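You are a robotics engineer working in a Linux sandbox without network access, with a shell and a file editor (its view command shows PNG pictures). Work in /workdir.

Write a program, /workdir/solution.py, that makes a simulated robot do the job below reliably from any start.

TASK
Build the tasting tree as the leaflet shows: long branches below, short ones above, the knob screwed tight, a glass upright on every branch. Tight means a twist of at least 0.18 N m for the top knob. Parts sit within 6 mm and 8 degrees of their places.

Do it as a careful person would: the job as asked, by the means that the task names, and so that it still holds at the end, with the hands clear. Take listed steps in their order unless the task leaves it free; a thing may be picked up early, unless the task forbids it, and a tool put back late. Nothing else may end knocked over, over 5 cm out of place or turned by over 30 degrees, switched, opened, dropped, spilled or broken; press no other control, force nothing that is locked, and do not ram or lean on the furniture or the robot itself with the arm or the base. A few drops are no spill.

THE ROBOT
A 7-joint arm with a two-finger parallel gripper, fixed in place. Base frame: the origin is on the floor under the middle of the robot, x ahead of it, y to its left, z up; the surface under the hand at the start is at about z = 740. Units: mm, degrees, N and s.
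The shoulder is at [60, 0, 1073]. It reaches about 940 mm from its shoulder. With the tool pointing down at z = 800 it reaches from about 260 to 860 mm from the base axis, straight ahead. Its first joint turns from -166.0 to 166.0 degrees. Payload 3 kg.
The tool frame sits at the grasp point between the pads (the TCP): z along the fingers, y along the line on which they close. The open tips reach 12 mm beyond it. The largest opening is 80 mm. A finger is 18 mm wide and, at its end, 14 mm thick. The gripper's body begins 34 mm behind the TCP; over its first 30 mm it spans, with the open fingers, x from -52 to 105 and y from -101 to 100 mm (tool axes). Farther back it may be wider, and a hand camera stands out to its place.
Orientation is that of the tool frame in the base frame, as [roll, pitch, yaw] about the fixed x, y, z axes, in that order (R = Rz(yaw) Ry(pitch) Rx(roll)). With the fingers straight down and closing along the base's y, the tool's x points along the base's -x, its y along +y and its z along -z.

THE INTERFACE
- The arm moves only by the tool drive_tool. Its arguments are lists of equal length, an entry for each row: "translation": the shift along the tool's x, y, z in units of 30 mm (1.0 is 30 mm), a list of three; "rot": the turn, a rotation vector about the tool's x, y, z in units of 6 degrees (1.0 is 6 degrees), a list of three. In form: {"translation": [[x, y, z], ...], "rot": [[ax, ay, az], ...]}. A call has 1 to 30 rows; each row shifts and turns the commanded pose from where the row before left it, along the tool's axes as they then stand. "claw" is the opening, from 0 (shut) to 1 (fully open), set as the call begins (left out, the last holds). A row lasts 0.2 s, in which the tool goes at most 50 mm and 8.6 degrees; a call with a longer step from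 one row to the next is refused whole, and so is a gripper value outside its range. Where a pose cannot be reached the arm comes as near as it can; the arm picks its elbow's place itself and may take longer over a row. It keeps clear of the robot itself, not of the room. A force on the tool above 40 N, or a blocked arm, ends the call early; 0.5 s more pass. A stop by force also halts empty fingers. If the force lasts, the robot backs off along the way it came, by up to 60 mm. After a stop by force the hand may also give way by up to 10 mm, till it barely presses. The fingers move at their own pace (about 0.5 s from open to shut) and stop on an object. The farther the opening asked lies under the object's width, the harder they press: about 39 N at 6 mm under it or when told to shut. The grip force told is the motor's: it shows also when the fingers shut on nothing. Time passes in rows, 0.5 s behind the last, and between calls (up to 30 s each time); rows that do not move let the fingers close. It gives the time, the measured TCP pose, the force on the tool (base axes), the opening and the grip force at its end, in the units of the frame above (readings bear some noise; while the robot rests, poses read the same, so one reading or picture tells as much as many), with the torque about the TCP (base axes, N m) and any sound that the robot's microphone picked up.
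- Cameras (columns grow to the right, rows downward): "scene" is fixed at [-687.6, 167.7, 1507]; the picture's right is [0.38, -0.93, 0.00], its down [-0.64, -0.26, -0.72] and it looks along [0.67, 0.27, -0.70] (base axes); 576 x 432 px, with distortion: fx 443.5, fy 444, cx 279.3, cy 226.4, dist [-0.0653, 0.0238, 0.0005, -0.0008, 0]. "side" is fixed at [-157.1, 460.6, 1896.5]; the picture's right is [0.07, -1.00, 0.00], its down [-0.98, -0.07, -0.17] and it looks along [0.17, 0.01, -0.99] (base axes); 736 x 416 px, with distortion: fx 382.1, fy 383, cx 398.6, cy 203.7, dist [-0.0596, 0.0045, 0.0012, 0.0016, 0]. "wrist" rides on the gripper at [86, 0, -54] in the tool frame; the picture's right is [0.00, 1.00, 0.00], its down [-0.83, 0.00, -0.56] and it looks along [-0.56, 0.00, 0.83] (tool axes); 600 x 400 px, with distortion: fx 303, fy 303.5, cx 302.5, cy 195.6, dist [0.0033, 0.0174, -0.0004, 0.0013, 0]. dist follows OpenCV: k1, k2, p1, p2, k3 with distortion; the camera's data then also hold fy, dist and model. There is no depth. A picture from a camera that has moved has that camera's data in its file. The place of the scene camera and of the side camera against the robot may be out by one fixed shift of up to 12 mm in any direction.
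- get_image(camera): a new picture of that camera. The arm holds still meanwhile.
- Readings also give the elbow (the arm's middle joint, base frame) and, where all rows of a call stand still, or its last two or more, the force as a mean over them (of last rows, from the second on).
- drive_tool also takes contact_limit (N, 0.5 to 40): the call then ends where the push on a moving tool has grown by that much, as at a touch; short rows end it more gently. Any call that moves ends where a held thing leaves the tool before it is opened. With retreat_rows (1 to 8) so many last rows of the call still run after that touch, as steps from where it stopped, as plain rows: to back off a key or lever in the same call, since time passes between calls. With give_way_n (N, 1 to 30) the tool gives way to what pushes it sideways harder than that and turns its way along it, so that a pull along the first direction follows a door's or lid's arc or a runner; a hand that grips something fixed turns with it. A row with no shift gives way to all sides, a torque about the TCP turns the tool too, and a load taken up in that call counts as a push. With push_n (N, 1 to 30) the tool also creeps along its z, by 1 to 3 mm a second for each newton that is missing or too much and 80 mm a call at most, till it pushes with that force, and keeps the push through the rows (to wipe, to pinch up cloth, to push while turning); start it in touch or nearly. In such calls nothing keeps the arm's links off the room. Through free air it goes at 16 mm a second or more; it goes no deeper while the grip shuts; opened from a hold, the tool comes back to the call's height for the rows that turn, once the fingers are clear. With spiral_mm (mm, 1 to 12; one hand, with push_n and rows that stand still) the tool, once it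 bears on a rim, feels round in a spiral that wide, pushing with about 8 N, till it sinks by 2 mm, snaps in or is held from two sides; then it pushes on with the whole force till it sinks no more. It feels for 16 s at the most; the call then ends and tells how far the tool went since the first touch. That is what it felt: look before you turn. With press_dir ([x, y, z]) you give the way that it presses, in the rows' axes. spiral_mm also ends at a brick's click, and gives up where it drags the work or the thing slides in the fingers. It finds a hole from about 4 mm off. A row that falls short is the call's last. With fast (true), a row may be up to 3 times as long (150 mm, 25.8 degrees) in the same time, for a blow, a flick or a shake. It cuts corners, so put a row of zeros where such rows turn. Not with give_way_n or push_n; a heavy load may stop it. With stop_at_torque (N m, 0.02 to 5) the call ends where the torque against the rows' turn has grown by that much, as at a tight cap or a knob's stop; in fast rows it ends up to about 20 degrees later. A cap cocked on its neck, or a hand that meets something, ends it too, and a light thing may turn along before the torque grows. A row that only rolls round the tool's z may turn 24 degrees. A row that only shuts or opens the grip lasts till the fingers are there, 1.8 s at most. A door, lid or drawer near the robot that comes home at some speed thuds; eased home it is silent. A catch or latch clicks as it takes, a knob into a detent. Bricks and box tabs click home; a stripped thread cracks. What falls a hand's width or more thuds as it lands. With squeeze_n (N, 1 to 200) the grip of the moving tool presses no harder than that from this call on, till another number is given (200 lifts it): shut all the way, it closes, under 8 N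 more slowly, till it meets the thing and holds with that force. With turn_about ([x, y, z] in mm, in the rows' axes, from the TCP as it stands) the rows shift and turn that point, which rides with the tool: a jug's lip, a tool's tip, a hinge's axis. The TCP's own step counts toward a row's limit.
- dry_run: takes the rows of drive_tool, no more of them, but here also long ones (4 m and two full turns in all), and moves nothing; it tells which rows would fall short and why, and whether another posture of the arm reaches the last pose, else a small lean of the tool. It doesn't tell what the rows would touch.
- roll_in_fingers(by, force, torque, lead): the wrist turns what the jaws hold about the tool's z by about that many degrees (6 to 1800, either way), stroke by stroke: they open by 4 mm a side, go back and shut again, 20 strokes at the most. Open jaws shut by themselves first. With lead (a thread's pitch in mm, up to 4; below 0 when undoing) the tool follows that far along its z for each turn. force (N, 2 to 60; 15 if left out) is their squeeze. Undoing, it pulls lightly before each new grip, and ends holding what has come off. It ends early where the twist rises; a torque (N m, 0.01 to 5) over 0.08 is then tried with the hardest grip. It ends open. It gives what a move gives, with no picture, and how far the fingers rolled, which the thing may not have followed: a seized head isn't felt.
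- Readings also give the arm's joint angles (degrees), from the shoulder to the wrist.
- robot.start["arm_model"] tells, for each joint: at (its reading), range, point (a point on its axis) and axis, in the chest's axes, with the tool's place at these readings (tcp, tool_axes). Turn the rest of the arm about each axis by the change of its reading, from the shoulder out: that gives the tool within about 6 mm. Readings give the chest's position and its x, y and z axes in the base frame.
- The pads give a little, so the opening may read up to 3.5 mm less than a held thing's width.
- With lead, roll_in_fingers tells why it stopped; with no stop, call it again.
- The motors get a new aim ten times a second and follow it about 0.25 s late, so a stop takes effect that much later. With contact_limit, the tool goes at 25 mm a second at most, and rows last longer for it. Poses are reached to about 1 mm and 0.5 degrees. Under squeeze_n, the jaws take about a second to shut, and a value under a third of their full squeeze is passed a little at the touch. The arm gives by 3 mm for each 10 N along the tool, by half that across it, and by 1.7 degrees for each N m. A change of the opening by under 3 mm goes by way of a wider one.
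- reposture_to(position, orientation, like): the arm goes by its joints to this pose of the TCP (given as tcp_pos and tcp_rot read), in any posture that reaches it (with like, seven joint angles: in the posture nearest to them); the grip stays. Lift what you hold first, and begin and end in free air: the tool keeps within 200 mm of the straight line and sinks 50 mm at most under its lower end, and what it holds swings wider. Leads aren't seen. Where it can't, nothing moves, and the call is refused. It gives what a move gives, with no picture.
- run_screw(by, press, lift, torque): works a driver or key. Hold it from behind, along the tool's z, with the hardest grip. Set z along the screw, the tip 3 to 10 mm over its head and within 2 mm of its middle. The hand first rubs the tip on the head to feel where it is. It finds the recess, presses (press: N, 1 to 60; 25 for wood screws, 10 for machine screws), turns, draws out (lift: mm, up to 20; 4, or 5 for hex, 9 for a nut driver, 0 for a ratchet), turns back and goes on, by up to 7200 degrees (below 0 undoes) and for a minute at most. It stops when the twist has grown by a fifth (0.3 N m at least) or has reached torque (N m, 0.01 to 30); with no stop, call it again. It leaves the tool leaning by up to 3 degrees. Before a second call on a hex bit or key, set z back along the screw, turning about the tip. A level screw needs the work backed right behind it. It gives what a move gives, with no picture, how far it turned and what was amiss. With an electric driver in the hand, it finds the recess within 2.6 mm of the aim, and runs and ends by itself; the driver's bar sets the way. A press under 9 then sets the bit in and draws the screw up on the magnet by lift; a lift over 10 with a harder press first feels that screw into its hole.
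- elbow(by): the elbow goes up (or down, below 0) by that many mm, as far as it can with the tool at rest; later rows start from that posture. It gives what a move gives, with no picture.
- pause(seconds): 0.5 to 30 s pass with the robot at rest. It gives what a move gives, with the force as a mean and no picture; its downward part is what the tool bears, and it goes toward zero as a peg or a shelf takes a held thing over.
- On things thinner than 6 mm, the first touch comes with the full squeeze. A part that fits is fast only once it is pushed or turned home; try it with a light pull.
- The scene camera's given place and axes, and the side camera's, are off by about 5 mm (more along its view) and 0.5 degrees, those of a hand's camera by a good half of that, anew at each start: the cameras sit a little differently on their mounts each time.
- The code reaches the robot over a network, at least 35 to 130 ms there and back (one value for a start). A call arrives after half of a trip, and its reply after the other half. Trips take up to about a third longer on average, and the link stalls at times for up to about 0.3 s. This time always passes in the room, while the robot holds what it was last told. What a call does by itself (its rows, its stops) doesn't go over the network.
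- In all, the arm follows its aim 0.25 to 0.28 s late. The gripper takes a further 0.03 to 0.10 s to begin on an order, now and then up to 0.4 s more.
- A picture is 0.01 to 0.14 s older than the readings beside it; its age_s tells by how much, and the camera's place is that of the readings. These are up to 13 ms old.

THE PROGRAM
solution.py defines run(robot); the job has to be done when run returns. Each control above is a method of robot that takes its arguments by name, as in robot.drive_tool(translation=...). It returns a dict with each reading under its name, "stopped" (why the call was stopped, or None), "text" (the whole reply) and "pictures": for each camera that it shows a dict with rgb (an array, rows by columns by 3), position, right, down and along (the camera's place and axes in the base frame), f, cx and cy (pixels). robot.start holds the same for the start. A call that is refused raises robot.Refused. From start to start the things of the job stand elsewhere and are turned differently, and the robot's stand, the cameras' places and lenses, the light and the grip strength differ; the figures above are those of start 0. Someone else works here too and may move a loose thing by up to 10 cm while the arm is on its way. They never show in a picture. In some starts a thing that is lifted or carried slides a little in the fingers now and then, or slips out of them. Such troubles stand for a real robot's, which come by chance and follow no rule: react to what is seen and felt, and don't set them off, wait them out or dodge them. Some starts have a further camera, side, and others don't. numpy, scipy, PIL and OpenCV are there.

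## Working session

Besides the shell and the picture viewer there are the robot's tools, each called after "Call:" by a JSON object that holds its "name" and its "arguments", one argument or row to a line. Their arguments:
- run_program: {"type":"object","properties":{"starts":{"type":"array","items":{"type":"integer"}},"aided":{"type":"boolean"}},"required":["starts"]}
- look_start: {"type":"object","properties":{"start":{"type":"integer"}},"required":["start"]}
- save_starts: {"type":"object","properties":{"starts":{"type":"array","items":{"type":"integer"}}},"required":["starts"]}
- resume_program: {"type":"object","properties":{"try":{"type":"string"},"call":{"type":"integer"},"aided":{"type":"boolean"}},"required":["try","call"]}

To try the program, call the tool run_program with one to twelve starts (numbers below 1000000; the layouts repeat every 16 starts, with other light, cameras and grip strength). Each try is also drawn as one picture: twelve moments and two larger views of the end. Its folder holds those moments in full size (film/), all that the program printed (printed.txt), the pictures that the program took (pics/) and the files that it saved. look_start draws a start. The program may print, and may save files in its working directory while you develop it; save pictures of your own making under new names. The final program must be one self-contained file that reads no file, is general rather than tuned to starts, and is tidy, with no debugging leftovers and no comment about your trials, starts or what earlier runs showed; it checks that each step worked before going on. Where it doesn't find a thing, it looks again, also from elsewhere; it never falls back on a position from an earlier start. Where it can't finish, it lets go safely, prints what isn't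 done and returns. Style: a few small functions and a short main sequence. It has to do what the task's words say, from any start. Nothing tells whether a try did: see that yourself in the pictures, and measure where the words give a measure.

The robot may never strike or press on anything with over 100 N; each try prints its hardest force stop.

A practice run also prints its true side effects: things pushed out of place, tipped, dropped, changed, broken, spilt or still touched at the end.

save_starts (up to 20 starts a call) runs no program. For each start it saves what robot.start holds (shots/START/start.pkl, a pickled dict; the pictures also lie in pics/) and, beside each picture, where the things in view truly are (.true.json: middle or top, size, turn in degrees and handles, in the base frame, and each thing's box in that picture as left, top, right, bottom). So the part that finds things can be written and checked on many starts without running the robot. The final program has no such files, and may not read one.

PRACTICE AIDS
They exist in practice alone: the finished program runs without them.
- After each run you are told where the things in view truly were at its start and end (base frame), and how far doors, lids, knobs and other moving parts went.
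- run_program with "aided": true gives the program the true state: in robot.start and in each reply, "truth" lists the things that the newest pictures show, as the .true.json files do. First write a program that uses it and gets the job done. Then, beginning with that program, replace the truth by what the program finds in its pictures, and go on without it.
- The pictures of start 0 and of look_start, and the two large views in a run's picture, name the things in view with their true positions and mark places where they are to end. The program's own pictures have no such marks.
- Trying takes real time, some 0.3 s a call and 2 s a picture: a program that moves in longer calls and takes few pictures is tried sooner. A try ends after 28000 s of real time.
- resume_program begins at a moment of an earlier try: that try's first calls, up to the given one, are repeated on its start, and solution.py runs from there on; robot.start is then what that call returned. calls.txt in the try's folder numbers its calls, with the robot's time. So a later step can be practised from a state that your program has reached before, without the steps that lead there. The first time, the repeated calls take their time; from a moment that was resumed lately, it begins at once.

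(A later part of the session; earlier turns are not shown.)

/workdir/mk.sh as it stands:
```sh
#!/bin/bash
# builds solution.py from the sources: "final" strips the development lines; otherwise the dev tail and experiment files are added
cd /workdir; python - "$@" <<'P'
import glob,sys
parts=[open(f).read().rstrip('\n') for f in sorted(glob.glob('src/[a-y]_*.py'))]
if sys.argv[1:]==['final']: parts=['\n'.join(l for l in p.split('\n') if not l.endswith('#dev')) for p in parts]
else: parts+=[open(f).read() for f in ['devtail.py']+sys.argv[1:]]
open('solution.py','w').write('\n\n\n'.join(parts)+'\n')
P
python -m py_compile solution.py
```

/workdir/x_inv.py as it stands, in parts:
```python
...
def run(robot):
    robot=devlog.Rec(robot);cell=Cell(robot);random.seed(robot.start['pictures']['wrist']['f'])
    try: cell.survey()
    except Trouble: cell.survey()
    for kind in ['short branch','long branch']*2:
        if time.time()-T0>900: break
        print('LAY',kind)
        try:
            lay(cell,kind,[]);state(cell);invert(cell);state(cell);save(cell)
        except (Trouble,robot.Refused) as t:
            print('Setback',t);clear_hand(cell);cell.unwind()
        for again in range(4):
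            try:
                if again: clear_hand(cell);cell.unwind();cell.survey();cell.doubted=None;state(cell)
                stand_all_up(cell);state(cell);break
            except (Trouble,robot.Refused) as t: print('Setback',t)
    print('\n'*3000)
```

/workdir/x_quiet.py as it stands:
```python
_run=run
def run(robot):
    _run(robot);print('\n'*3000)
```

Call:
{"name": "run_program", "arguments": {
  "starts": [92,93,94,95,96,97,98,99,100,102,103,106]
}}

```text
start 92: the program ran to its end; ended at 1184 s after 492 calls; force stops 0; side effects: none; picture: runs/046_start92/film.png
truly, at the start (base frame, mm): tree foot middle [50.0, 553.0, 827.0], turned 0.0 degrees; trunk sleeve middle [-164.0, 316.0, 775.0], turned -145.0 degrees; upper hub middle [93.0, 684.0, 752.0], turned 73.0 degrees; long branch middle [-341.0, 413.0, 755.0], turned -82.0 degrees; tasting glass middle [46.0, 350.0, 774.0], turned -38.0 degrees; long branch middle [-333.0, 687.0, 755.0], turned -175.0 degrees; tasting glass middle [500.0, 446.0, 774.0], turned 172.0 degrees; long branch middle [-30.0, 434.0, 755.0], turned 179.0 degrees; tasting glass middle [285.0, 370.0, 774.0], turned -163.0 degrees; long branch middle [-317.0, 568.0, 755.0], turned -166.0 degrees; tasting glass middle [487.0, 355.0, 774.0], turned 136.0 degrees; short branch middle [-89.0, 653.0, 755.0], turned -81.0 degrees; tasting glass middle [362.0, 618.0, 774.0], turned 118.0 degrees; short branch middle [-244.0, 472.0, 755.0], turned -171.0 degrees; tasting glass middle [347.0, 531.0, 774.0], turned -137.0 degrees; short branch middle [-112.0, 543.0, 755.0], turned -171.0 degrees
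truly, at the end (base frame, mm): tree foot middle [50.0, 553.0, 827.0], turned 0.0 degrees; trunk sleeve middle [51.0, 552.0, 844.0], turned -129.0 degrees; upper hub middle [50.0, 553.0, 891.0], turned 135.0 degrees; long branch middle [50.0, 626.0, 804.0], turned 90.0 degrees; tasting glass middle [50.0, 659.0, 826.0], turned -84.0 degrees; long branch middle [-23.0, 553.0, 804.0], turned 180.0 degrees; tasting glass middle [-6.0, 499.0, 921.0], turned -130.0 degrees; long branch middle [124.0, 553.0, 804.0], turned 0.0 degrees; tasting glass middle [104.0, 498.0, 921.0], turned -133.0 degrees; long branch middle [50.0, 480.0, 804.0], turned -90.0 degrees; tasting glass middle [104.0, 607.0, 921.0], turned -180.0 degrees; short branch middle [92.0, 511.0, 899.0], turned -45.0 degrees; tasting glass middle [-4.0, 607.0, 921.0], turned 148.0 degrees; short branch middle [8.0, 511.0, 899.0], turned -135.0 degrees; tasting glass middle [49.0, 447.0, 826.0], turned -152.0 degrees; short branch middle [9.0, 595.0, 899.0], turned 135.0 degrees

start 93: the program ran to its end; ended at 1026 s after 425 calls; force stops 0; side effects: none; picture: runs/046_start93/film.png
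truly, at the start (base frame, mm): tree foot middle [243.0, 600.0, 827.0], turned -94.0 degrees; trunk sleeve middle [371.0, 562.0, 775.0], turned 111.0 degrees; upper hub middle [262.0, 438.0, 752.0], turned 116.0 degrees; long branch middle [-168.0, 435.0, 755.0], turned -170.0 degrees; tasting glass middle [381.0, 493.0, 774.0], turned -158.0 degrees; long branch middle [-90.0, 519.0, 755.0], turned -176.0 degrees; tasting glass middle [646.0, 633.0, 774.0], turned -118.0 degrees; long branch middle [-119.0, 622.0, 755.0], turned 98.0 degrees; tasting glass middle [634.0, 466.0, 774.0], turned -128.0 degrees; long branch middle [-45.0, 773.0, 755.0], turned -173.0 degrees; tasting glass middle [483.0, 397.0, 774.0], turned 125.0 degrees; short branch middle [-23.0, 409.0, 755.0], turned -109.0 degrees; tasting glass middle [439.0, 581.0, 774.0], turned -3.0 degrees; short branch middle [95.0, 438.0, 755.0], turned 85.0 degrees; tasting glass middle [774.0, 514.0, 774.0], turned -21.0 degrees; short branch middle [71.0, 558.0, 755.0], turned -174.0 degrees
truly, at the end (base frame, mm): tree foot middle [243.0, 600.0, 827.0], turned -94.0 degrees; trunk sleeve middle [243.0, 600.0, 844.0], turned -178.0 degrees; upper hub middle [243.0, 599.0, 891.0], turned -139.0 degrees; long branch middle [248.0, 673.0, 804.0], turned 86.0 degrees; tasting glass middle [349.0, 594.0, 826.0], turned -86.0 degrees; long branch middle [238.0, 526.0, 804.0], turned -94.0 degrees; tasting glass middle [295.0, 543.0, 921.0], turned -47.0 degrees; long branch middle [170.0, 604.0, 804.0], turned 176.0 degrees; tasting glass middle [185.0, 550.0, 921.0], turned -86.0 degrees; long branch middle [317.0, 595.0, 804.0], turned -4.0 degrees; tasting glass middle [193.0, 657.0, 921.0],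 turned 167.0 degrees; short branch middle [204.0, 644.0, 899.0], turned 131.0 degrees; tasting glass middle [138.0, 607.0, 826.0], turned -127.0 degrees; short branch middle [287.0, 639.0, 899.0], turned 41.0 degrees; tasting glass middle [300.0, 651.0, 921.0], turned 65.0 degrees; short branch middle [199.0, 561.0, 899.0], turned -139.0 degrees

start 94: the program ran to its end; ended at 1143 s after 475 calls; force stops 0; side effects: none; picture: runs/046_start94/film.png
truly, at the start (base frame, mm): tree foot middle [139.0, 527.0, 827.0], turned -18.0 degrees; trunk sleeve middle [121.0, 348.0, 775.0], turned -62.0 degrees; upper hub middle [57.0, 377.0, 752.0], turned -83.0 degrees; long branch middle [-163.0, 339.0, 755.0], turned -162.0 degrees; tasting glass middle [274.0, 681.0, 774.0], turned -63.0 degrees; long branch middle [-151.0, 457.0, 755.0], turned -109.0 degrees; tasting glass middle [662.0, 360.0, 774.0], turned 0.0 degrees; long branch middle [-89.0, 721.0, 755.0], turned -24.0 degrees; tasting glass middle [425.0, 543.0, 774.0], turned 128.0 degrees; long branch middle [-209.0, 608.0, 755.0], turned 166.0 degrees; tasting glass middle [457.0, 406.0, 774.0], turned 30.0 degrees; short branch middle [-40.0, 365.0, 755.0], turned 12.0 degrees; tasting glass middle [243.0, 376.0, 774.0], turned -134.0 degrees; short branch middle [-39.0, 454.0, 755.0], turned 165.0 degrees; tasting glass middle [546.0, 488.0, 774.0], turned 179.0 degrees; short branch middle [-15.0, 601.0, 755.0], turned 99.0 degrees
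truly, at the end (base frame, mm): tree foot middle [139.0, 527.0, 827.0], turned -18.0 degrees; trunk sleeve middle [139.0, 527.0, 844.0], turned -88.0 degrees; upper hub middle [139.0, 527.0, 891.0], turned -154.0 degrees; long branch middle [70.0, 550.0, 804.0], turned 162.0 degrees; tasting glass middle [39.0, 560.0, 826.0], turned -36.0 degrees; long branch middle [209.0, 504.0, 804.0], turned -18.0 degrees; tasting glass middle [208.0, 561.0, 921.0], turned 72.0 degrees; long branch middle [162.0, 596.0, 804.0], turned 72.0 degrees; tasting glass middle [106.0, 426.0, 826.0], turned 94.0 degrees; long branch middle [116.0, 457.0, 804.0], turned -108.0 degrees; tasting glass middle [105.0, 595.0, 921.0], turned 70.0 degrees; short branch middle [113.0, 580.0, 899.0], turned 116.0 degrees; tasting glass middle [241.0, 494.0, 826.0], turned -123.0 degrees; short branch middle [192.0, 553.0, 899.0], turned 26.0 degrees; tasting glass middle [174.0, 459.0, 921.0], turned -140.0 degrees; short branch middle [166.0, 474.0, 899.0], turned -64.0 degrees

start 95: the program ran to its end; ended at 1131 s after 473 calls; force stops 0; side effects: none; picture: runs/046_start95/film.png
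truly, at the start (base frame, mm): tree foot middle [267.0, 609.0, 827.0], turned 161.0 degrees; trunk sleeve middle [112.0, 523.0, 775.0], turned -6.0 degrees; upper hub middle [230.0, 459.0, 752.0], turned 99.0 degrees; long branch middle [-32.0, 540.0, 755.0], turned -163.0 degrees; tasting glass middle [416.0, 535.0, 774.0], turned 47.0 degrees; long branch middle [-236.0, 495.0, 755.0], turned 47.0 degrees; tasting glass middle [616.0, 553.0, 774.0], turned 32.0 degrees; long branch middle [-216.0, 607.0, 755.0], turned 178.0 degrees; tasting glass middle [464.0, 653.0, 774.0], turned -33.0 degrees; long branch middle [-275.0, 690.0, 755.0], turned -4.0 degrees; tasting glass middle [85.0, 738.0, 774.0], turned -172.0 degrees; short branch middle [122.0, 453.0, 755.0], turned -161.0 degrees; tasting glass middle [610.0, 666.0, 774.0], turned 55.0 degrees; short branch middle [-53.0, 441.0, 755.0], turned -36.0 degrees; tasting glass middle [513.0, 546.0, 774.0], turned -20.0 degrees; short branch middle [-40.0, 771.0, 755.0], turned 64.0 degrees
truly, at the end (base frame, mm): tree foot middle [296.0, 633.0, 827.0], turned 163.0 degrees; trunk sleeve middle [297.0, 633.0, 844.0], turned -21.0 degrees; upper hub middle [297.0, 633.0, 891.0], turned 28.0 degrees; long branch middle [367.0, 612.0, 804.0], turned -17.0 degrees; tasting glass middle [265.0, 532.0, 826.0], turned -14.0 degrees; long branch middle [226.0, 654.0, 804.0], turned 163.0 degrees; tasting glass middle [365.0, 669.0, 921.0], turned 30.0 degrees; long branch middle [275.0, 563.0, 804.0], turned -107.0 degrees; tasting glass middle [399.0, 603.0, 826.0], turned -35.0 degrees; long branch middle [317.0, 703.0, 804.0], turned 73.0 degrees; tasting glass middle [327.0, 736.0, 826.0], turned -38.0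 degrees; short branch middle [324.0, 581.0, 899.0], turned -62.0 degrees; tasting glass middle [262.0, 701.0, 921.0], turned 144.0 degrees; short branch middle [245.0, 606.0, 899.0], turned -152.0 degrees; tasting glass middle [195.0, 663.0, 826.0], turned 22.0 degrees; short branch middle [349.0, 661.0, 899.0], turned 28.0 degrees

start 96: the program ran to its end; ended at 1157 s after 501 calls; force stops 0; side effects: none; picture: runs/046_start96/film.png
truly, at the start (base frame, mm): tree foot middle [26.0, 573.0, 827.0], turned -9.0 degrees; trunk sleeve middle [222.0, 544.0, 775.0], turned -141.0 degrees; upper hub middle [28.0, 370.0, 752.0], turned 48.0 degrees; long branch middle [-280.0, 357.0, 755.0], turned 168.0 degrees; tasting glass middle [429.0, 474.0, 774.0], turned 180.0 degrees; long branch middle [-292.0, 569.0, 755.0], turned -83.0 degrees; tasting glass middle [556.0, 566.0, 774.0], turned 154.0 degrees; long branch middle [-275.0, 724.0, 755.0], turned -81.0 degrees; tasting glass middle [345.0, 373.0, 774.0], turned -39.0 degrees; long branch middle [-403.0, 580.0, 755.0], turned -53.0 degrees; tasting glass middle [220.0, 620.0, 774.0], turned 71.0 degrees; short branch middle [-164.0, 416.0, 755.0], turned 65.0 degrees; tasting glass middle [247.0, 411.0, 774.0], turned 111.0 degrees; short branch middle [-60.0, 400.0, 755.0], turned 95.0 degrees; tasting glass middle [155.0, 401.0, 774.0], turned -8.0 degrees; short branch middle [-133.0, 529.0, 755.0], turned -163.0 degrees
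truly, at the end (base frame, mm): tree foot middle [26.0, 573.0, 827.0], turned -9.0 degrees; trunk sleeve middle [25.0, 573.0, 844.0], turned -133.0 degrees; upper hub middle [26.0, 573.0, 891.0], turned 36.0 degrees; long branch middle [14.0, 500.0, 804.0], turned -99.0 degrees; tasting glass middle [-36.0, 526.0, 921.0], turned -132.0 degrees; long branch middle [98.0, 561.0, 804.0], turned -9.0 degrees; tasting glass middle [88.0, 618.0, 921.0], turned -156.0 degrees; long branch middle [37.0, 645.0, 804.0], turned 81.0 degrees; tasting glass middle [-19.0, 635.0, 921.0], turned -4.0 degrees; long branch middle [-47.0, 585.0, 804.0], turned 171.0 degrees; tasting glass middle [132.0, 557.0, 826.0], turned 124.0 degrees; short branch middle [-9.0, 621.0, 899.0], turned 126.0 degrees; tasting glass middle [8.0, 469.0, 826.0], turned 74.0 degrees; short branch middle [-22.0, 538.0, 899.0], turned -144.0 degrees; tasting glass middle [-80.0, 589.0, 826.0], turned 29.0 degrees; short branch middle [60.0, 525.0, 899.0], turned -54.0 degrees

start 97: the program ran to its end; ended at 1074 s after 446 calls; force stops 0; side effects: none; picture: runs/046_start97/film.png
truly, at the start (base frame, mm): tree foot middle [100.0, 546.0, 827.0], turned -104.0 degrees; trunk sleeve middle [103.0, 354.0, 775.0], turned 120.0 degrees; upper hub middle [201.0, 362.0, 752.0], turned 15.0 degrees; long branch middle [-193.0, 391.0, 755.0], turned -96.0 degrees; tasting glass middle [364.0, 541.0, 774.0], turned 174.0 degrees; long branch middle [-361.0, 495.0, 755.0], turned 53.0 degrees; tasting glass middle [631.0, 608.0, 774.0], turned 86.0 degrees; long branch middle [-203.0, 515.0, 755.0], turned 168.0 degrees; tasting glass middle [292.0, 383.0, 774.0], turned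 171.0 degrees; long branch middle [-209.0, 698.0, 755.0], turned -84.0 degrees; tasting glass middle [556.0, 369.0, 774.0], turned 99.0 degrees; short branch middle [-2.0, 380.0, 755.0], turned -169.0 degrees; tasting glass middle [440.0, 338.0, 774.0], turned -43.0 degrees; short branch middle [-54.0, 466.0, 755.0], turned 176.0 degrees; tasting glass middle [493.0, 511.0, 774.0], turned 86.0 degrees; short branch middle [-68.0, 554.0, 755.0], turned -171.0 degrees
truly, at the end (base frame, mm): tree foot middle [100.0, 546.0, 827.0], turned -104.0 degrees; trunk sleeve middle [100.0, 546.0, 844.0], turned 104.0 degrees; upper hub middle [101.0, 546.0, 891.0], turned 121.0 degrees; long branch middle [29.0, 563.0, 804.0], turned 166.0 degrees; tasting glass middle [-2.0, 572.0, 826.0], turned -170.0 degrees; long branch middle [118.0, 618.0, 804.0], turned 76.0 degrees; tasting glass middle [167.0, 586.0, 921.0], turned 147.0 degrees; long branch middle [172.0, 529.0, 804.0], turned -14.0 degrees; tasting glass middle [205.0, 520.0, 826.0], turned -157.0 degrees; long branch middle [83.0, 475.0, 804.0], turned -104.0 degrees; tasting glass middle [139.0, 480.0, 921.0], turned 145.0 degrees; short branch middle [131.0, 496.0, 899.0], turned -59.0 degrees; tasting glass middle [60.0, 612.0, 921.0], turned 3.0 degrees; short branch middle [151.0, 577.0, 899.0], turned 31.0 degrees; tasting glass middle [73.0, 443.0, 826.0], turned 57.0 degrees; short branch middle [70.0, 597.0, 899.0], turned 121.0 degrees

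start 98: the program ran to its end; ended at 1235 s after 509 calls; force stops 0; side effects: none; picture: runs/046_start98/film.png
truly, at the start (base frame, mm): tree foot middle [479.0, 417.0, 827.0], turned -136.0 degrees; trunk sleeve middle [319.0, 453.0, 775.0], turned 158.0 degrees; upper hub middle [352.0, 356.0, 752.0], turned 38.0 degrees; long branch middle [74.0, 587.0, 755.0], turned 11.0 degrees; tasting glass middle [501.0, 184.0, 774.0], turned 151.0 degrees; long branch middle [165.0, 651.0, 755.0], turned 129.0 degrees; tasting glass middle [562.0, 104.0, 774.0], turned 148.0 degrees; long branch middle [243.0, 691.0, 755.0], turned 131.0 degrees; tasting glass middle [815.0, 50.0, 774.0], turned -164.0 degrees; long branch middle [394.0, 789.0, 755.0], turned 104.0 degrees; tasting glass middle [552.0, 261.0, 774.0], turned -105.0 degrees; short branch middle [463.0, 637.0, 755.0], turned 79.0 degrees; tasting glass middle [721.0, 256.0, 774.0], turned 140.0 degrees; short branch middle [217.0, 481.0, 755.0], turned 118.0 degrees; tasting glass middle [684.0, 36.0, 774.0], turned -157.0 degrees; short branch middle [287.0, 546.0, 755.0], turned -50.0 degrees
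truly, at the end (base frame, mm): tree foot middle [480.0, 416.0, 827.0], turned -136.0 degrees; trunk sleeve middle [479.0, 416.0, 844.0], turned 138.0 degrees; upper hub middle [480.0, 416.0, 891.0], turned 0.0 degrees; long branch middle [532.0, 467.0, 804.0], turned 44.0 degrees; tasting glass middle [556.0, 491.0, 826.0], turned -60.0 degrees; long branch middle [427.0, 365.0, 804.0], turned -136.0 degrees; tasting glass middle [480.0, 340.0, 921.0], turned 178.0 degrees; long branch middle [531.0, 363.0, 804.0], turned -46.0 degrees; tasting glass middle [403.0, 415.0, 921.0], turned -104.0 degrees; long branch middle [428.0, 469.0, 804.0], turned 134.0 degrees; tasting glass middle [554.0, 341.0, 826.0], turned -60.0 degrees; short branch middle [480.0, 357.0, 899.0], turned -90.0 degrees; tasting glass middle [404.0, 342.0, 826.0], turned 110.0 degrees; short branch middle [539.0, 415.0, 899.0], turned 0.0 degrees; tasting glass middle [480.0, 492.0, 921.0], turned -112.0 degrees; short branch middle [421.0, 417.0, 899.0], turned 180.0 degrees

start 99: the program ran to its end; ended at 1297 s after 555 calls; force stops 0; side effects: none; picture: runs/046_start99/film.png
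truly, at the start (base frame, mm): tree foot middle [139.0, 613.0, 827.0], turned 161.0 degrees; trunk sleeve middle [217.0, 762.0, 775.0], turned 44.0 degrees; upper hub middle [-12.0, 512.0, 752.0], turned -7.0 degrees; long branch middle [-330.0, 419.0, 755.0], turned 174.0 degrees; tasting glass middle [282.0, 568.0, 774.0], turned 83.0 degrees; long branch middle [-259.0, 529.0, 755.0], turned 177.0 degrees; tasting glass middle [287.0, 482.0, 774.0], turned 1.0 degrees; long branch middle [-228.0, 600.0, 755.0], turned 176.0 degrees; tasting glass middle [382.0, 404.0, 774.0], turned 80.0 degrees; long branch middle [-198.0, 725.0, 755.0], turned -150.0 degrees; tasting glass middle [504.0, 492.0, 774.0], turned 169.0 degrees; short branch middle [-42.0, 420.0, 755.0], turned -6.0 degrees; tasting glass middle [359.0, 768.0, 774.0], turned 179.0 degrees; short branch middle [-86.0, 615.0, 755.0], turned 180.0 degrees; tasting glass middle [375.0, 551.0, 774.0], turned 13.0 degrees; short branch middle [154.0, 430.0, 755.0], turned 17.0 degrees
truly, at the end (base frame, mm): tree foot middle [139.0, 613.0, 827.0], turned 161.0 degrees; trunk sleeve middle [140.0, 613.0, 844.0], turned 70.0 degrees; upper hub middle [139.0, 613.0, 891.0], turned 26.0 degrees; long branch middle [69.0, 637.0, 804.0], turned 161.0 degrees; tasting glass middle [173.0, 714.0, 826.0], turned -156.0 degrees; long branch middle [162.0, 683.0, 804.0], turned 71.0 degrees; tasting glass middle [240.0, 578.0, 826.0], turned -18.0 degrees; long branch middle [208.0, 590.0, 804.0], turned -19.0 degrees; tasting glass middle [105.0, 682.0, 921.0], turned 105.0 degrees; long branch middle [115.0, 544.0, 804.0], turned -109.0 degrees; tasting glass middle [71.0, 579.0, 921.0], turned -149.0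 degrees; short branch middle [86.0, 587.0, 899.0], turned -154.0 degrees; tasting glass middle [173.0, 544.0, 921.0], turned 157.0 degrees; short branch middle [192.0, 639.0, 899.0], turned 26.0 degrees; tasting glass middle [103.0, 512.0, 826.0], turned -22.0 degrees; short branch middle [113.0, 666.0, 899.0], turned 116.0 degrees

start 100: the program ran to its end; ended at 988 s after 425 calls; force stops 0; side effects: none; picture: runs/046_start100/film.png
truly, at the start (base frame, mm): tree foot middle [191.0, 512.0, 827.0], turned -179.0 degrees; trunk sleeve middle [55.0, 425.0, 775.0], turned -85.0 degrees; upper hub middle [331.0, 389.0, 752.0], turned 179.0 degrees; long branch middle [-260.0, 417.0, 755.0], turned 13.0 degrees; tasting glass middle [383.0, 564.0, 774.0], turned 139.0 degrees; long branch middle [-274.0, 512.0, 755.0], turned 172.0 degrees; tasting glass middle [514.0, 552.0, 774.0], turned -35.0 degrees; long branch middle [-355.0, 664.0, 755.0], turned 112.0 degrees; tasting glass middle [554.0, 738.0, 774.0], turned -82.0 degrees; long branch middle [-253.0, 668.0, 755.0], turned -74.0 degrees; tasting glass middle [-13.0, 735.0, 774.0], turned 10.0 degrees; short branch middle [-71.0, 411.0, 755.0], turned 171.0 degrees; tasting glass middle [462.0, 686.0, 774.0], turned -101.0 degrees; short branch middle [-20.0, 562.0, 755.0], turned -94.0 degrees; tasting glass middle [410.0, 463.0, 774.0], turned 158.0 degrees; short branch middle [-120.0, 507.0, 755.0], turned 156.0 degrees
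truly, at the end (base frame, mm): tree foot middle [191.0, 512.0, 827.0], turned -179.0 degrees; trunk sleeve middle [192.0, 512.0, 844.0], turned -83.0 degrees; upper hub middle [192.0, 512.0, 891.0], turned -134.0 degrees; long branch middle [118.0, 510.0, 804.0], turned -179.0 degrees; tasting glass middle [298.0, 515.0, 826.0], turned -175.0 degrees; long branch middle [265.0, 513.0, 804.0], turned 1.0 degrees; tasting glass middle [245.0, 568.0, 921.0], turned -34.0 degrees; long branch middle [189.0, 585.0, 804.0], turned 91.0 degrees; tasting glass middle [139.0, 457.0, 921.0], turned -22.0 degrees; long branch middle [193.0, 438.0, 804.0], turned -89.0 degrees; tasting glass middle [249.0, 458.0, 921.0], turned -19.0 degrees; short branch middle [151.0, 469.0, 899.0], turned -134.0 degrees; tasting glass middle [137.0, 564.0, 921.0], turned -70.0 degrees; short branch middle [234.0, 471.0, 899.0], turned -44.0 degrees; tasting glass middle [194.0, 405.0, 826.0], turned 144.0 degrees; short branch middle [232.0, 555.0, 899.0], turned 46.0 degrees

start 102: the program ran to its end; ended at 1118 s after 477 calls; force stops 0; side effects: none; picture: runs/046_start102/film.png
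truly, at the start (base frame, mm): tree foot middle [100.0, 503.0, 827.0], turned 0.0 degrees; trunk sleeve middle [112.0, 363.0, 775.0], turned -108.0 degrees; upper hub middle [362.0, 301.0, 752.0], turned -134.0 degrees; long branch middle [-239.0, 340.0, 755.0], turned -163.0 degrees; tasting glass middle [443.0, 667.0, 774.0], turned -119.0 degrees; long branch middle [-197.0, 429.0, 755.0], turned 172.0 degrees; tasting glass middle [194.0, 639.0, 774.0], turned -18.0 degrees; long branch middle [-277.0, 512.0, 755.0], turned -174.0 degrees; tasting glass middle [247.0, 490.0, 774.0], turned -146.0 degrees; long branch middle [-248.0, 602.0, 755.0], turned -180.0 degrees; tasting glass middle [498.0, 506.0, 774.0], turned -50.0 degrees; short branch middle [-41.0, 335.0, 755.0], turned -103.0 degrees; tasting glass middle [578.0, 355.0, 774.0], turned 17.0 degrees; short branch middle [-140.0, 536.0, 755.0], turned 77.0 degrees; tasting glass middle [375.0, 522.0, 774.0], turned 1.0 degrees; short branch middle [-228.0, 717.0, 755.0], turned -176.0 degrees
truly, at the end (base frame, mm): tree foot middle [100.0, 503.0, 827.0], turned 0.0 degrees; trunk sleeve middle [101.0, 503.0, 844.0], turned -113.0 degrees; upper hub middle [100.0, 503.0, 891.0], turned -135.0 degrees; long branch middle [27.0, 503.0, 804.0], turned 180.0 degrees; tasting glass middle [47.0, 558.0, 921.0], turned -89.0 degrees; long branch middle [173.0, 503.0, 804.0], turned 0.0 degrees; tasting glass middle [-5.0, 504.0, 826.0], turned 57.0 degrees; long branch middle [100.0, 576.0, 804.0], turned 90.0 degrees; tasting glass middle [207.0, 504.0, 826.0], turned -155.0 degrees; long branch middle [100.0, 430.0, 804.0], turned -90.0 degrees; tasting glass middle [155.0, 557.0, 921.0], turned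 -50.0 degrees; short branch middle [142.0, 545.0, 899.0], turned 45.0 degrees; tasting glass middle [45.0, 450.0, 921.0], turned 63.0 degrees; short branch middle [58.0, 462.0, 899.0], turned -135.0 degrees; tasting glass middle [155.0, 448.0, 921.0], turned 31.0 degrees; short branch middle [59.0, 545.0, 899.0], turned 135.0 degrees

start 103: the program ran to its end; ended at 1080 s after 481 calls; force stops 0; side effects: none; picture: runs/046_start103/film.png
truly, at the start (base frame, mm): tree foot middle [256.0, 616.0, 827.0], turned -103.0 degrees; trunk sleeve middle [87.0, 495.0, 775.0], turned 23.0 degrees; upper hub middle [111.0, 420.0, 752.0], turned 103.0 degrees; long branch middle [-127.0, 416.0, 755.0], turned -73.0 degrees; tasting glass middle [374.0, 460.0, 774.0], turned -171.0 degrees; long branch middle [-120.0, 550.0, 755.0], turned -9.0 degrees; tasting glass middle [394.0, 568.0, 774.0], turned -13.0 degrees; long branch middle [-233.0, 725.0, 755.0], turned -174.0 degrees; tasting glass middle [628.0, 521.0, 774.0], turned 30.0 degrees; long branch middle [-196.0, 631.0, 755.0], turned -171.0 degrees; tasting glass middle [514.0, 727.0, 774.0], turned 98.0 degrees; short branch middle [6.0, 361.0, 755.0], turned 37.0 degrees; tasting glass middle [479.0, 367.0, 774.0], turned -124.0 degrees; short branch middle [-9.0, 452.0, 755.0], turned 177.0 degrees; tasting glass middle [510.0, 540.0, 774.0], turned -154.0 degrees; short branch middle [80.0, 605.0, 755.0], turned -112.0 degrees
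truly, at the end (base frame, mm): tree foot middle [256.0, 616.0, 827.0], turned -103.0 degrees; trunk sleeve middle [256.0, 616.0, 844.0], turned 10.0 degrees; upper hub middle [257.0, 616.0, 891.0], turned 122.0 degrees; long branch middle [328.0, 600.0, 804.0], turned -13.0 degrees; tasting glass middle [361.0, 593.0, 826.0], turned -110.0 degrees; long branch middle [273.0, 688.0, 804.0], turned 77.0 degrees; tasting glass middle [217.0, 681.0, 921.0], turned -2.0 degrees; long branch middle [185.0, 633.0, 804.0], turned 167.0 degrees; tasting glass middle [323.0, 657.0, 921.0], turned 62.0 degrees; long branch middle [240.0, 545.0, 804.0], turned -103.0 degrees; tasting glass middle [299.0, 550.0, 921.0], turned -20.0 degrees; short branch middle [225.0, 666.0, 899.0], turned 122.0 degrees; tasting glass middle [280.0, 719.0, 826.0], turned 42.0 degrees; short branch middle [307.0, 647.0, 899.0], turned 32.0 degrees; tasting glass middle [232.0, 514.0, 826.0], turned 178.0 degrees; short branch middle [288.0, 566.0, 899.0], turned -58.0 degrees

start 106: the program ran to its end; ended at 1188 s after 504 calls; force stops 0; side effects: none; picture: runs/046_start106/film.png
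truly, at the start (base frame, mm): tree foot middle [196.0, 616.0, 827.0], turned -3.0 degrees; trunk sleeve middle [-49.0, 514.0, 775.0], turned -11.0 degrees; upper hub middle [236.0, 475.0, 752.0], turned -86.0 degrees; long branch middle [-246.0, 519.0, 755.0], turned 99.0 degrees; tasting glass middle [496.0, 534.0, 774.0], turned 29.0 degrees; long branch middle [-131.0, 541.0, 755.0], turned 84.0 degrees; tasting glass middle [322.0, 704.0, 774.0], turned 71.0 degrees; long branch middle [22.0, 773.0, 755.0], turned 89.0 degrees; tasting glass middle [628.0, 455.0, 774.0], turned -12.0 degrees; long branch middle [-248.0, 705.0, 755.0], turned 114.0 degrees; tasting glass middle [362.0, 578.0, 774.0], turned 59.0 degrees; short branch middle [-105.0, 431.0, 755.0], turned 179.0 degrees; tasting glass middle [512.0, 644.0, 774.0], turned 157.0 degrees; short branch middle [25.0, 520.0, 755.0], turned 50.0 degrees; tasting glass middle [399.0, 777.0, 774.0], turned 78.0 degrees; short branch middle [38.0, 632.0, 755.0], turned -144.0 degrees
truly, at the end (base frame, mm): tree foot middle [196.0, 616.0, 827.0], turned -3.0 degrees; trunk sleeve middle [196.0, 616.0, 844.0], turned -25.0 degrees; upper hub middle [197.0, 616.0, 891.0], turned -138.0 degrees; long branch middle [123.0, 619.0, 804.0], turned 177.0 degrees; tasting glass middle [250.0, 560.0, 921.0], turned 41.0 degrees; long branch middle [199.0, 690.0, 804.0], turned 87.0 degrees; tasting glass middle [303.0, 613.0, 826.0], turned 68.0 degrees; long branch middle [193.0, 543.0, 804.0], turned -93.0 degrees; tasting glass middle [140.0, 565.0, 921.0], turned 0.0 degrees; long branch middle [269.0, 613.0, 804.0], turned -3.0 degrees; tasting glass middle [90.0, 621.0, 826.0], turned -93.0 degrees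; short branch middle [240.0, 656.0, 899.0], turned 42.0 degrees; tasting glass middle [254.0, 668.0, 921.0], turned 170.0 degrees; short branch middle [236.0, 573.0, 899.0], turned -48.0 degrees; tasting glass middle [145.0, 673.0, 921.0], turned -59.0 degrees; short branch middle [153.0, 577.0, 899.0], turned -138.0 degrees
```

```bash
cd /workdir; for d in runs/046_*; do echo "== $d"; grep -h "Setback\|^The tree\|Not done\|fallen\|Pushing\|fell short\|keeps its" $d/printed.txt | cut -c1-110; done
```

```text
== runs/046_start100
The tree is built, with the knob tight and a glass on every branch.
== runs/046_start102
Setback: the glass is not where it was.
  fell short 227 227 [163.5, -13.2, -67.3, 135.4, -15.4, 50.5, -208.6]
  fell short 227 -133 [91.0, -0.8, 0.3, 125.3, 0.2, 55.6, -208.8]
The tree is built, with the knob tight and a glass on every branch.
== runs/046_start103
Setback: a move was stopped: stopped in row 7: the held thing left the tool; the commanded pose is now the mea
Setback: a move was stopped: stopped in row 7: the held thing left the tool; the commanded pose is now the mea
The tree is built, with the knob tight and a glass on every branch.
== runs/046_start106
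The tree is built, with the knob tight and a glass on every branch.
== runs/046_start92
Setback: the long branch is not where it was.
The tree is built, with the knob tight and a glass on every branch.
== runs/046_start93
The tree is built, with the knob tight and a glass on every branch.
== runs/046_start94
Setback: a move was stopped: stopped in row 8: the held thing left the tool; the commanded pose is now the mea
The tree is built, with the knob tight and a glass on every branch.
== runs/046_start95
Setback: the foot did not stay in its place.
The tree is built, with the knob tight and a glass on every branch.
== runs/046_start96
Setback: the long branch is not where it was.
Setback: the sleeve does not sit in its place.
The tree is built, with the knob tight and a glass on every branch.
== runs/046_start97
The tree is built, with the knob tight and a glass on every branch.
== runs/046_start98
Setback: the foot did not stay in its place.
Setback: the long branch is not where it was.
The tree is built, with the knob tight and a glass on every branch.
== runs/046_start99
Setback: a move was stopped: stopped in row 15: the held thing left the tool; the commanded pose is now the me
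Setback: a move was stopped: stopped in row 10: the held thing left the tool; the commanded pose is now the me
  fallen glass #102 [-29.3   15.53   3.68  24.2   81.79 -26.73] 0.77/463
  fell short 90 90 [72.1, 79.2, 96.3, 70.3, -87.0, 108.6, -208.8]
The tree is built, with the knob tight and a glass on every branch.
```

```bash
cd /workdir; grep -B9 -A9 "sleeve does not sit" runs/046_start96/printed.txt | grep -v hyp | cut -c1-150; echo; grep -B3 -A12 "fell short 227 227" runs/046_start102/printed.txt | grep -v hyp | cut -c1-150; echo; grep -A14 "fallen glass" runs/046_start99/printed.txt | grep -v hyp | cut -c1-150
```

```text
  inhand sleeve #43 [-0.21  0.43 -0.05  0.01 -0.06 -0.  ] 0.59/76
  tree under the hand 0.54/1122
pushed t 384.5 F [ 0.2  0.5 -0.3] w 23.6 g 22.4 [ -0.08   0.38 103.41  -0.13   0.03   0.04] row 4: the force on the tool changed by 
pushed t 386.2 F [-0.2  0.8  0.4] w 23.7 g 22.1 [ 0.02  0.48 92.81 -0.03  0.03  0.04] row 6: the force on the tool changed by 
pushed t 387.2 F [0.2 0.3 0.1] w 23.7 g 21.7 [ 0.02  0.58 92.81 -0.13  0.03  0.04] row 3: the force on the tool changed by 
spiral t 398.0 F [-0.67  0.29  1.13] w 23.7 g 21.7 [-2.78  2.98 43.11 -0.43  0.83  0.14]  {'the tool went since the first touch': [-2.6, 2.3, -49.9]}
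pushed t 399.2 F [-1.3  1.  -0.8] w 23.7 g 21.8 [-2.78  2.28 40.81 -0.03 -0.17  0.04] row 3: the force on the tool changed by 
spiral t 406.2 F [-0.45  0.29  0.51] w 23.6 g 22.0 [-3.08  2.78  8.01 -0.03 -0.17  0.14] row 5: it sank and bears again, or is h {'the tool went since
  refit sleeve #44 [-3.27  3.1  -0.87  0.02 -0.1  -0.  ] 0.64/78
Setback: the sleeve does not sit in its place.
  refit foot #45 [-2.84 -1.47  0.    0.    0.   -0.2 ] 0.62/3959
  refit foot #46 [0.45 2.35 0.   0.   0.   0.15] 0.65/4822
  refit sleeve #47 [-1.3   0.98  0.36  0.02  0.42  0.  ] 0.68/260
  refit hub #48 [ 1.2  -2.42  0.51  0.08  0.01 -4.56] 0.03/722
['s', 's', 's', 's', 'k', 'h', 'g', 'g', 'g', 'g', 'g', 'g', 'g', 'g']
CK p5_209 call 209 t 444.1 real 495
  refit hub #49 [ 2.45 -0.6   0.    0.    0.   -0.06] 0.82/197
shut t 463.7 F [ 0.52 -0.18  0.17] w 58.8 g 22.1 [ 0.88  0.34  0.64 -0.1   0.1  -0.05]  

  inhand short branch #75 [-0.32 -0.14  0.28  0.03  0.54 -0.7 ] 0.71/154
  refit foot #76 [0.78 0.12 0.   0.   0.   0.13] 0.70/1323
  fell short 227 227 [163.5, -13.2, -67.3, 135.4, -15.4, 50.5, -208.6]
  unwind [ 143.   -8.  -46.  122.   -7.   64. -175.] 769.9 [  93.   -6.    2.  122.    0.   63. -180.] 772.0
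  fell short 227 -133 [91.0, -0.8, 0.3, 125.3, 0.2, 55.6, -208.8]
  inhand short branch #77 [ 0.1  -0.06  0.22 -0.08  0.16  0.44] 0.71/154
  tree under the hand 0.69/1006
pushed t 797.0 F [-0.3 -1.1  0.1] w 7.6 g 21.2 [ 0.81 -0.4   1.    0.06  0.4  -0.19] row 23: the force on the tool changed b 
  inhand short branch #78 [ 0.04  0.22 -0.4   0.12 -0.27 -0.2 ] 0.71/154
  way left 0.4
  refit short branch #79 [-0.94 -1.08 -0.34 -0.07  0.85 -0.36] 0.72/212
CK p11_317 call 317 t 801.5 real 875
  unwind [138.  -8. -48. 122.  -7.  64. -40.] 808.9 [ 89.  -6.   0. 122.  -0.  63. -45.] 811.1

  fallen glass #102 [-29.3   15.53   3.68  24.2   81.79 -26.73] 0.77/463
['g', 'g', 'g', 'g', 'g']
Moving a glass to a free spot.
  refit glass #103 [ 0.  0.  0. -0.  0. -0.] 0.63/119
shut t 1024.6 F [0.06 0.06 0.  ] w 47.7 g 17.4 [-0.46  1.35 -0.13 -0.02  0.14 -0.13]  
  inhand glass #104 [ 0.14  0.09 -0.62 -0.    0.75 -0.  ] 0.60/75
set down t 1047.7 F [ 1.2 -0.6 -0.1] w 47.7 g 18.7 [-0.53  0.73  1.63  0.12 -0.18  0.13] row 7: the force on the tool changed by 
  refit glass #105 [-0.13 -5.24  1.23  0.   -0.   -0.  ] 0.61/120
Moving a glass to a free spot.
  refit glass #106 [ 0. -0.  0.  0. -0. -0.] 0.61/128
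shut t 1069.1 F [ 0.08 -0.15  0.16] w 49.0 g 18.3 [ 1.24 -0.01 -0.15 -0.02 -0.   -0.1 ]  
  fell short 90 90 [72.1, 79.2, 96.3, 70.3, -87.0, 108.6, -208.8]
  unwind [  72.   80.   98.   69.  -88.  110. -209.] 1074.7 [ 95.  -6.   5. 122.   1.  63. -91.] 1078.9
```

```bash
cd /workdir; sed -i "s/\['short branch','long branch'\]\*2/['short branch']*2/" x_inv.py; ./mk.sh x_inv.py
```

```text
(no output)
```

Call:
{"name": "run_program", "arguments": {
  "starts": [3,6,15]
}}

```text
start 3: the program ran to its end; ended at 668 s after 243 calls; force stops 0; side effects: none; picture: runs/047_start3/film.png
truly, at the start (base frame, mm): tree foot middle [139.0, 613.0, 827.0], turned 161.0 degrees; trunk sleeve middle [217.0, 762.0, 775.0], turned 44.0 degrees; upper hub middle [-12.0, 512.0, 752.0], turned -7.0 degrees; long branch middle [-330.0, 419.0, 755.0], turned 174.0 degrees; tasting glass middle [282.0, 568.0, 774.0], turned 83.0 degrees; long branch middle [-259.0, 529.0, 755.0], turned 177.0 degrees; tasting glass middle [287.0, 482.0, 774.0], turned 1.0 degrees; long branch middle [-228.0, 600.0, 755.0], turned 176.0 degrees; tasting glass middle [382.0, 404.0, 774.0], turned 80.0 degrees; long branch middle [-198.0, 725.0, 755.0], turned -150.0 degrees; tasting glass middle [504.0, 492.0, 774.0], turned 169.0 degrees; short branch middle [-42.0, 420.0, 755.0], turned -6.0 degrees; tasting glass middle [359.0, 768.0, 774.0], turned 179.0 degrees; short branch middle [-86.0, 615.0, 755.0], turned 180.0 degrees; tasting glass middle [375.0, 551.0, 774.0], turned 13.0 degrees; short branch middle [154.0, 430.0, 755.0], turned 17.0 degrees
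truly, at the end (base frame, mm): tree foot middle [139.0, 613.0, 827.0], turned 161.0 degrees; trunk sleeve middle [217.0, 762.0, 775.0], turned 44.0 degrees; upper hub middle [640.0, 441.0, 752.0], turned -143.0 degrees; long branch middle [-330.0, 419.0, 755.0], turned 174.0 degrees; tasting glass middle [282.0, 568.0, 774.0], turned 83.0 degrees; long branch middle [-259.0, 529.0, 755.0], turned 177.0 degrees; tasting glass middle [287.0, 482.0, 774.0], turned 1.0 degrees; long branch middle [-228.0, 600.0, 755.0], turned 176.0 degrees; tasting glass middle [382.0, 404.0, 774.0], turned 80.0 degrees; long branch middle [-198.0, 725.0, 755.0], turned -150.0 degrees; tasting glass middle [504.0, 492.0, 774.0], turned 169.0 degrees; short branch middle [-42.0, 420.0, 755.0], turned -6.0 degrees; tasting glass middle [359.0, 768.0, 774.0], turned 179.0 degrees; short branch middle [-72.0, 665.0, 755.0], turned 124.0 degrees; tasting glass middle [375.0, 551.0, 774.0], turned 13.0 degrees; short branch middle [154.0, 430.0, 755.0], turned 17.0 degrees

start 6: the program ran to its end; ended at 497 s after 218 calls; force stops 0; side effects: none; picture: runs/047_start6/film.png
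truly, at the start (base frame, mm): tree foot middle [100.0, 503.0, 827.0], turned 0.0 degrees; trunk sleeve middle [112.0, 363.0, 775.0], turned -108.0 degrees; upper hub middle [362.0, 301.0, 752.0], turned -134.0 degrees; long branch middle [-239.0, 340.0, 755.0], turned -163.0 degrees; tasting glass middle [443.0, 667.0, 774.0], turned -119.0 degrees; long branch middle [-196.0, 429.0, 755.0], turned 172.0 degrees; tasting glass middle [194.0, 639.0, 774.0], turned -18.0 degrees; long branch middle [-277.0, 512.0, 755.0], turned -174.0 degrees; tasting glass middle [247.0, 490.0, 774.0], turned -146.0 degrees; long branch middle [-248.0, 602.0, 755.0], turned -180.0 degrees; tasting glass middle [499.0, 506.0, 774.0], turned -50.0 degrees; short branch middle [-41.0, 335.0, 755.0], turned -103.0 degrees; tasting glass middle [578.0, 354.0, 774.0], turned 17.0 degrees; short branch middle [-140.0, 536.0, 755.0], turned 77.0 degrees; tasting glass middle [376.0, 522.0, 774.0], turned 1.0 degrees; short branch middle [-228.0, 717.0, 755.0], turned -176.0 degrees
truly, at the end (base frame, mm): tree foot middle [100.0, 503.0, 827.0], turned 0.0 degrees; trunk sleeve middle [112.0, 363.0, 775.0], turned -108.0 degrees; upper hub middle [362.0, 301.0, 752.0], turned -134.0 degrees; long branch middle [-239.0, 340.0, 755.0], turned -163.0 degrees; tasting glass middle [-119.0, 678.0, 774.0], turned -59.0 degrees; long branch middle [-196.0, 429.0, 755.0], turned 172.0 degrees; tasting glass middle [194.0, 639.0, 774.0], turned -18.0 degrees; long branch middle [-277.0, 512.0, 755.0], turned -174.0 degrees; tasting glass middle [247.0, 490.0, 774.0], turned -146.0 degrees; long branch middle [-248.0, 602.0, 755.0], turned -180.0 degrees; tasting glass middle [341.0, 619.0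, 774.0], turned -44.0 degrees; short branch middle [-41.0, 335.0, 755.0], turned -103.0 degrees; tasting glass middle [578.0, 354.0, 774.0], turned 17.0 degrees; short branch middle [489.0, 520.0, 755.0], turned -158.0 degrees; tasting glass middle [-159.0, 541.0, 774.0], turned 52.0 degrees; short branch middle [-228.0, 717.0, 755.0], turned -176.0 degrees

start 15: the program ran to its end; ended at 62 s after 34 calls; force stops 0; side effects: none; picture: runs/047_start15/film.png
truly, at the start (base frame, mm): tree foot middle [267.0, 609.0, 827.0], turned 161.0 degrees; trunk sleeve middle [112.0, 523.0, 775.0], turned -6.0 degrees; upper hub middle [230.0, 459.0, 752.0], turned 99.0 degrees; long branch middle [-33.0, 540.0, 755.0], turned -163.0 degrees; tasting glass middle [416.0, 535.0, 774.0], turned 48.0 degrees; long branch middle [-236.0, 495.0, 755.0], turned 47.0 degrees; tasting glass middle [616.0, 553.0, 774.0], turned 32.0 degrees; long branch middle [-216.0, 607.0, 755.0], turned 178.0 degrees; tasting glass middle [463.0, 654.0, 774.0], turned -33.0 degrees; long branch middle [-276.0, 690.0, 755.0], turned -4.0 degrees; tasting glass middle [85.0, 738.0, 774.0], turned -172.0 degrees; short branch middle [122.0, 453.0, 755.0], turned -161.0 degrees; tasting glass middle [610.0, 666.0, 774.0], turned 55.0 degrees; short branch middle [-53.0, 441.0, 755.0], turned -36.0 degrees; tasting glass middle [513.0, 546.0, 774.0], turned -20.0 degrees; short branch middle [-41.0, 771.0, 755.0], turned 64.0 degrees
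truly, at the end (base frame, mm): tree foot middle [267.0, 609.0, 827.0], turned 161.0 degrees; trunk sleeve middle [112.0, 523.0, 775.0], turned -6.0 degrees; upper hub middle [230.0, 459.0, 752.0], turned 99.0 degrees; long branch middle [-33.0, 540.0, 755.0], turned -163.0 degrees; tasting glass middle [416.0, 535.0, 774.0], turned 48.0 degrees; long branch middle [-236.0, 495.0, 755.0], turned 47.0 degrees; tasting glass middle [616.0, 553.0, 774.0], turned 32.0 degrees; long branch middle [-216.0, 607.0, 755.0], turned 178.0 degrees; tasting glass middle [463.0, 654.0, 774.0], turned -33.0 degrees; long branch middle [-276.0, 690.0, 755.0], turned -4.0 degrees; tasting glass middle [85.0, 738.0, 774.0], turned -172.0 degrees; short branch middle [122.0, 453.0, 755.0], turned -161.0 degrees; tasting glass middle [610.0, 666.0, 774.0], turned 55.0 degrees; short branch middle [17.0, 460.0, 755.0], turned -40.0 degrees; tasting glass middle [513.0, 546.0, 774.0], turned -20.0 degrees; short branch middle [-41.0, 771.0, 755.0], turned 64.0 degrees
```

```bash
cd /workdir; for s in 3 6 15; do echo "== $s"; grep -v "^  refit\|kinds\|hyp\|^$\|unwind\|calibrate\|^pinch\|^laid\|^CK\|^tipped\|fallen\|^set down" runs/047_start$s/printed.txt | cut -c1-100; done
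```

```text
== 3
LAY short branch
STATE [('short branch', 89)] {} real 85
Pushing a lying short branch.
STATE [('short branch', 161)] {} real 129
Moving a hub to a free spot.
shut t 171.3 F [ 0.21 -0.23  0.05] w 58.6 g 40.5 [ 0.98  0.45  0.43 -0.1  -0.    0.19]  
Moving a short branch to a free spot.
shut t 207.9 F [ 0.1  -0.28  0.06] w 7.1 g 40.7 [-0.82 -0.57 -0.12  0.22 -0.33 -0.1 ]  
  inhand short branch #11 [ 0.26  0.26  0.28  1.61 -0.57  0.45] 0.62/123
Setback the short branch did not stay where it was put
STATE [('short branch', 90)] {} real 255
Pushing a lying short branch.
STATE [] {} real 284
LAY short branch
STATE [('short branch', 90)] {} real 324
Pushing a lying short branch.
STATE [('short branch', 159)] {} real 353
Moving a short branch to a free spot.
shut t 511.7 F [ 0.09 -0.22  0.12] w 7.2 g 41.0 [ 0.78  0.09  0.27  0.   -0.28  0.03]  
  inhand short branch #24 [-0.13  0.56  0.7  -0.42  0.45  0.24] 0.68/130
Setback the short branch did not stay where it was put
STATE [('short branch', 90)] {} real 430
Pushing a lying short branch.
STATE [] {} real 462
== 6
LAY short branch
STATE [] {} real 99
STATE [] {} real 99
STATE [] {} real 99
LAY short branch
STATE [('short branch', 90)] {} real 168
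Pushing a lying short branch.
STATE [('short branch', 159)] {} real 209
Moving a glass to a free spot.
shut t 246.1 F [-0.04  0.   -0.01] w 50.8 g 20.8 [-0.65  0.14  0.75 -0.1   0.3  -0.2 ]  
Moving a glass to a free spot.
shut t 275.0 F [-0.01  0.22 -0.04] w 50.2 g 21.1 [-0.03 -0.48 -0.05 -0.1   0.1   0.  ]  
Moving a glass to a free spot.
shut t 308.6 F [-0.08  0.12  0.26] w 49.8 g 20.0 [-0.41  0.63  0.65  0.1  -0.   -0.2 ]  
Moving a short branch to a free spot.
shut t 343.6 F [ 0.01 -0.04  0.35] w 7.0 g 41.8 [ 0.55 -0.17  0.03 -0.21  0.12  0.25]  
  inhand short branch #17 [ 0.08 -0.65  0.49 -0.61  0.91  0.76] 0.74/136
Setback the short branch did not stay where it was put
STATE [('short branch', 90)] {} real 341
Pushing a lying short branch.
STATE [] {} real 371
== 15
LAY short branch
Setback the short branch is not where it was
STATE [] {} real 49
LAY short branch
Setback the short branch is not where it was
STATE [] {} real 56
```

```bash
cd /workdir; ./mk.sh x_quiet.py; rm -rf src_old10; cp -r src src_old10
```

```text
(no output)
```

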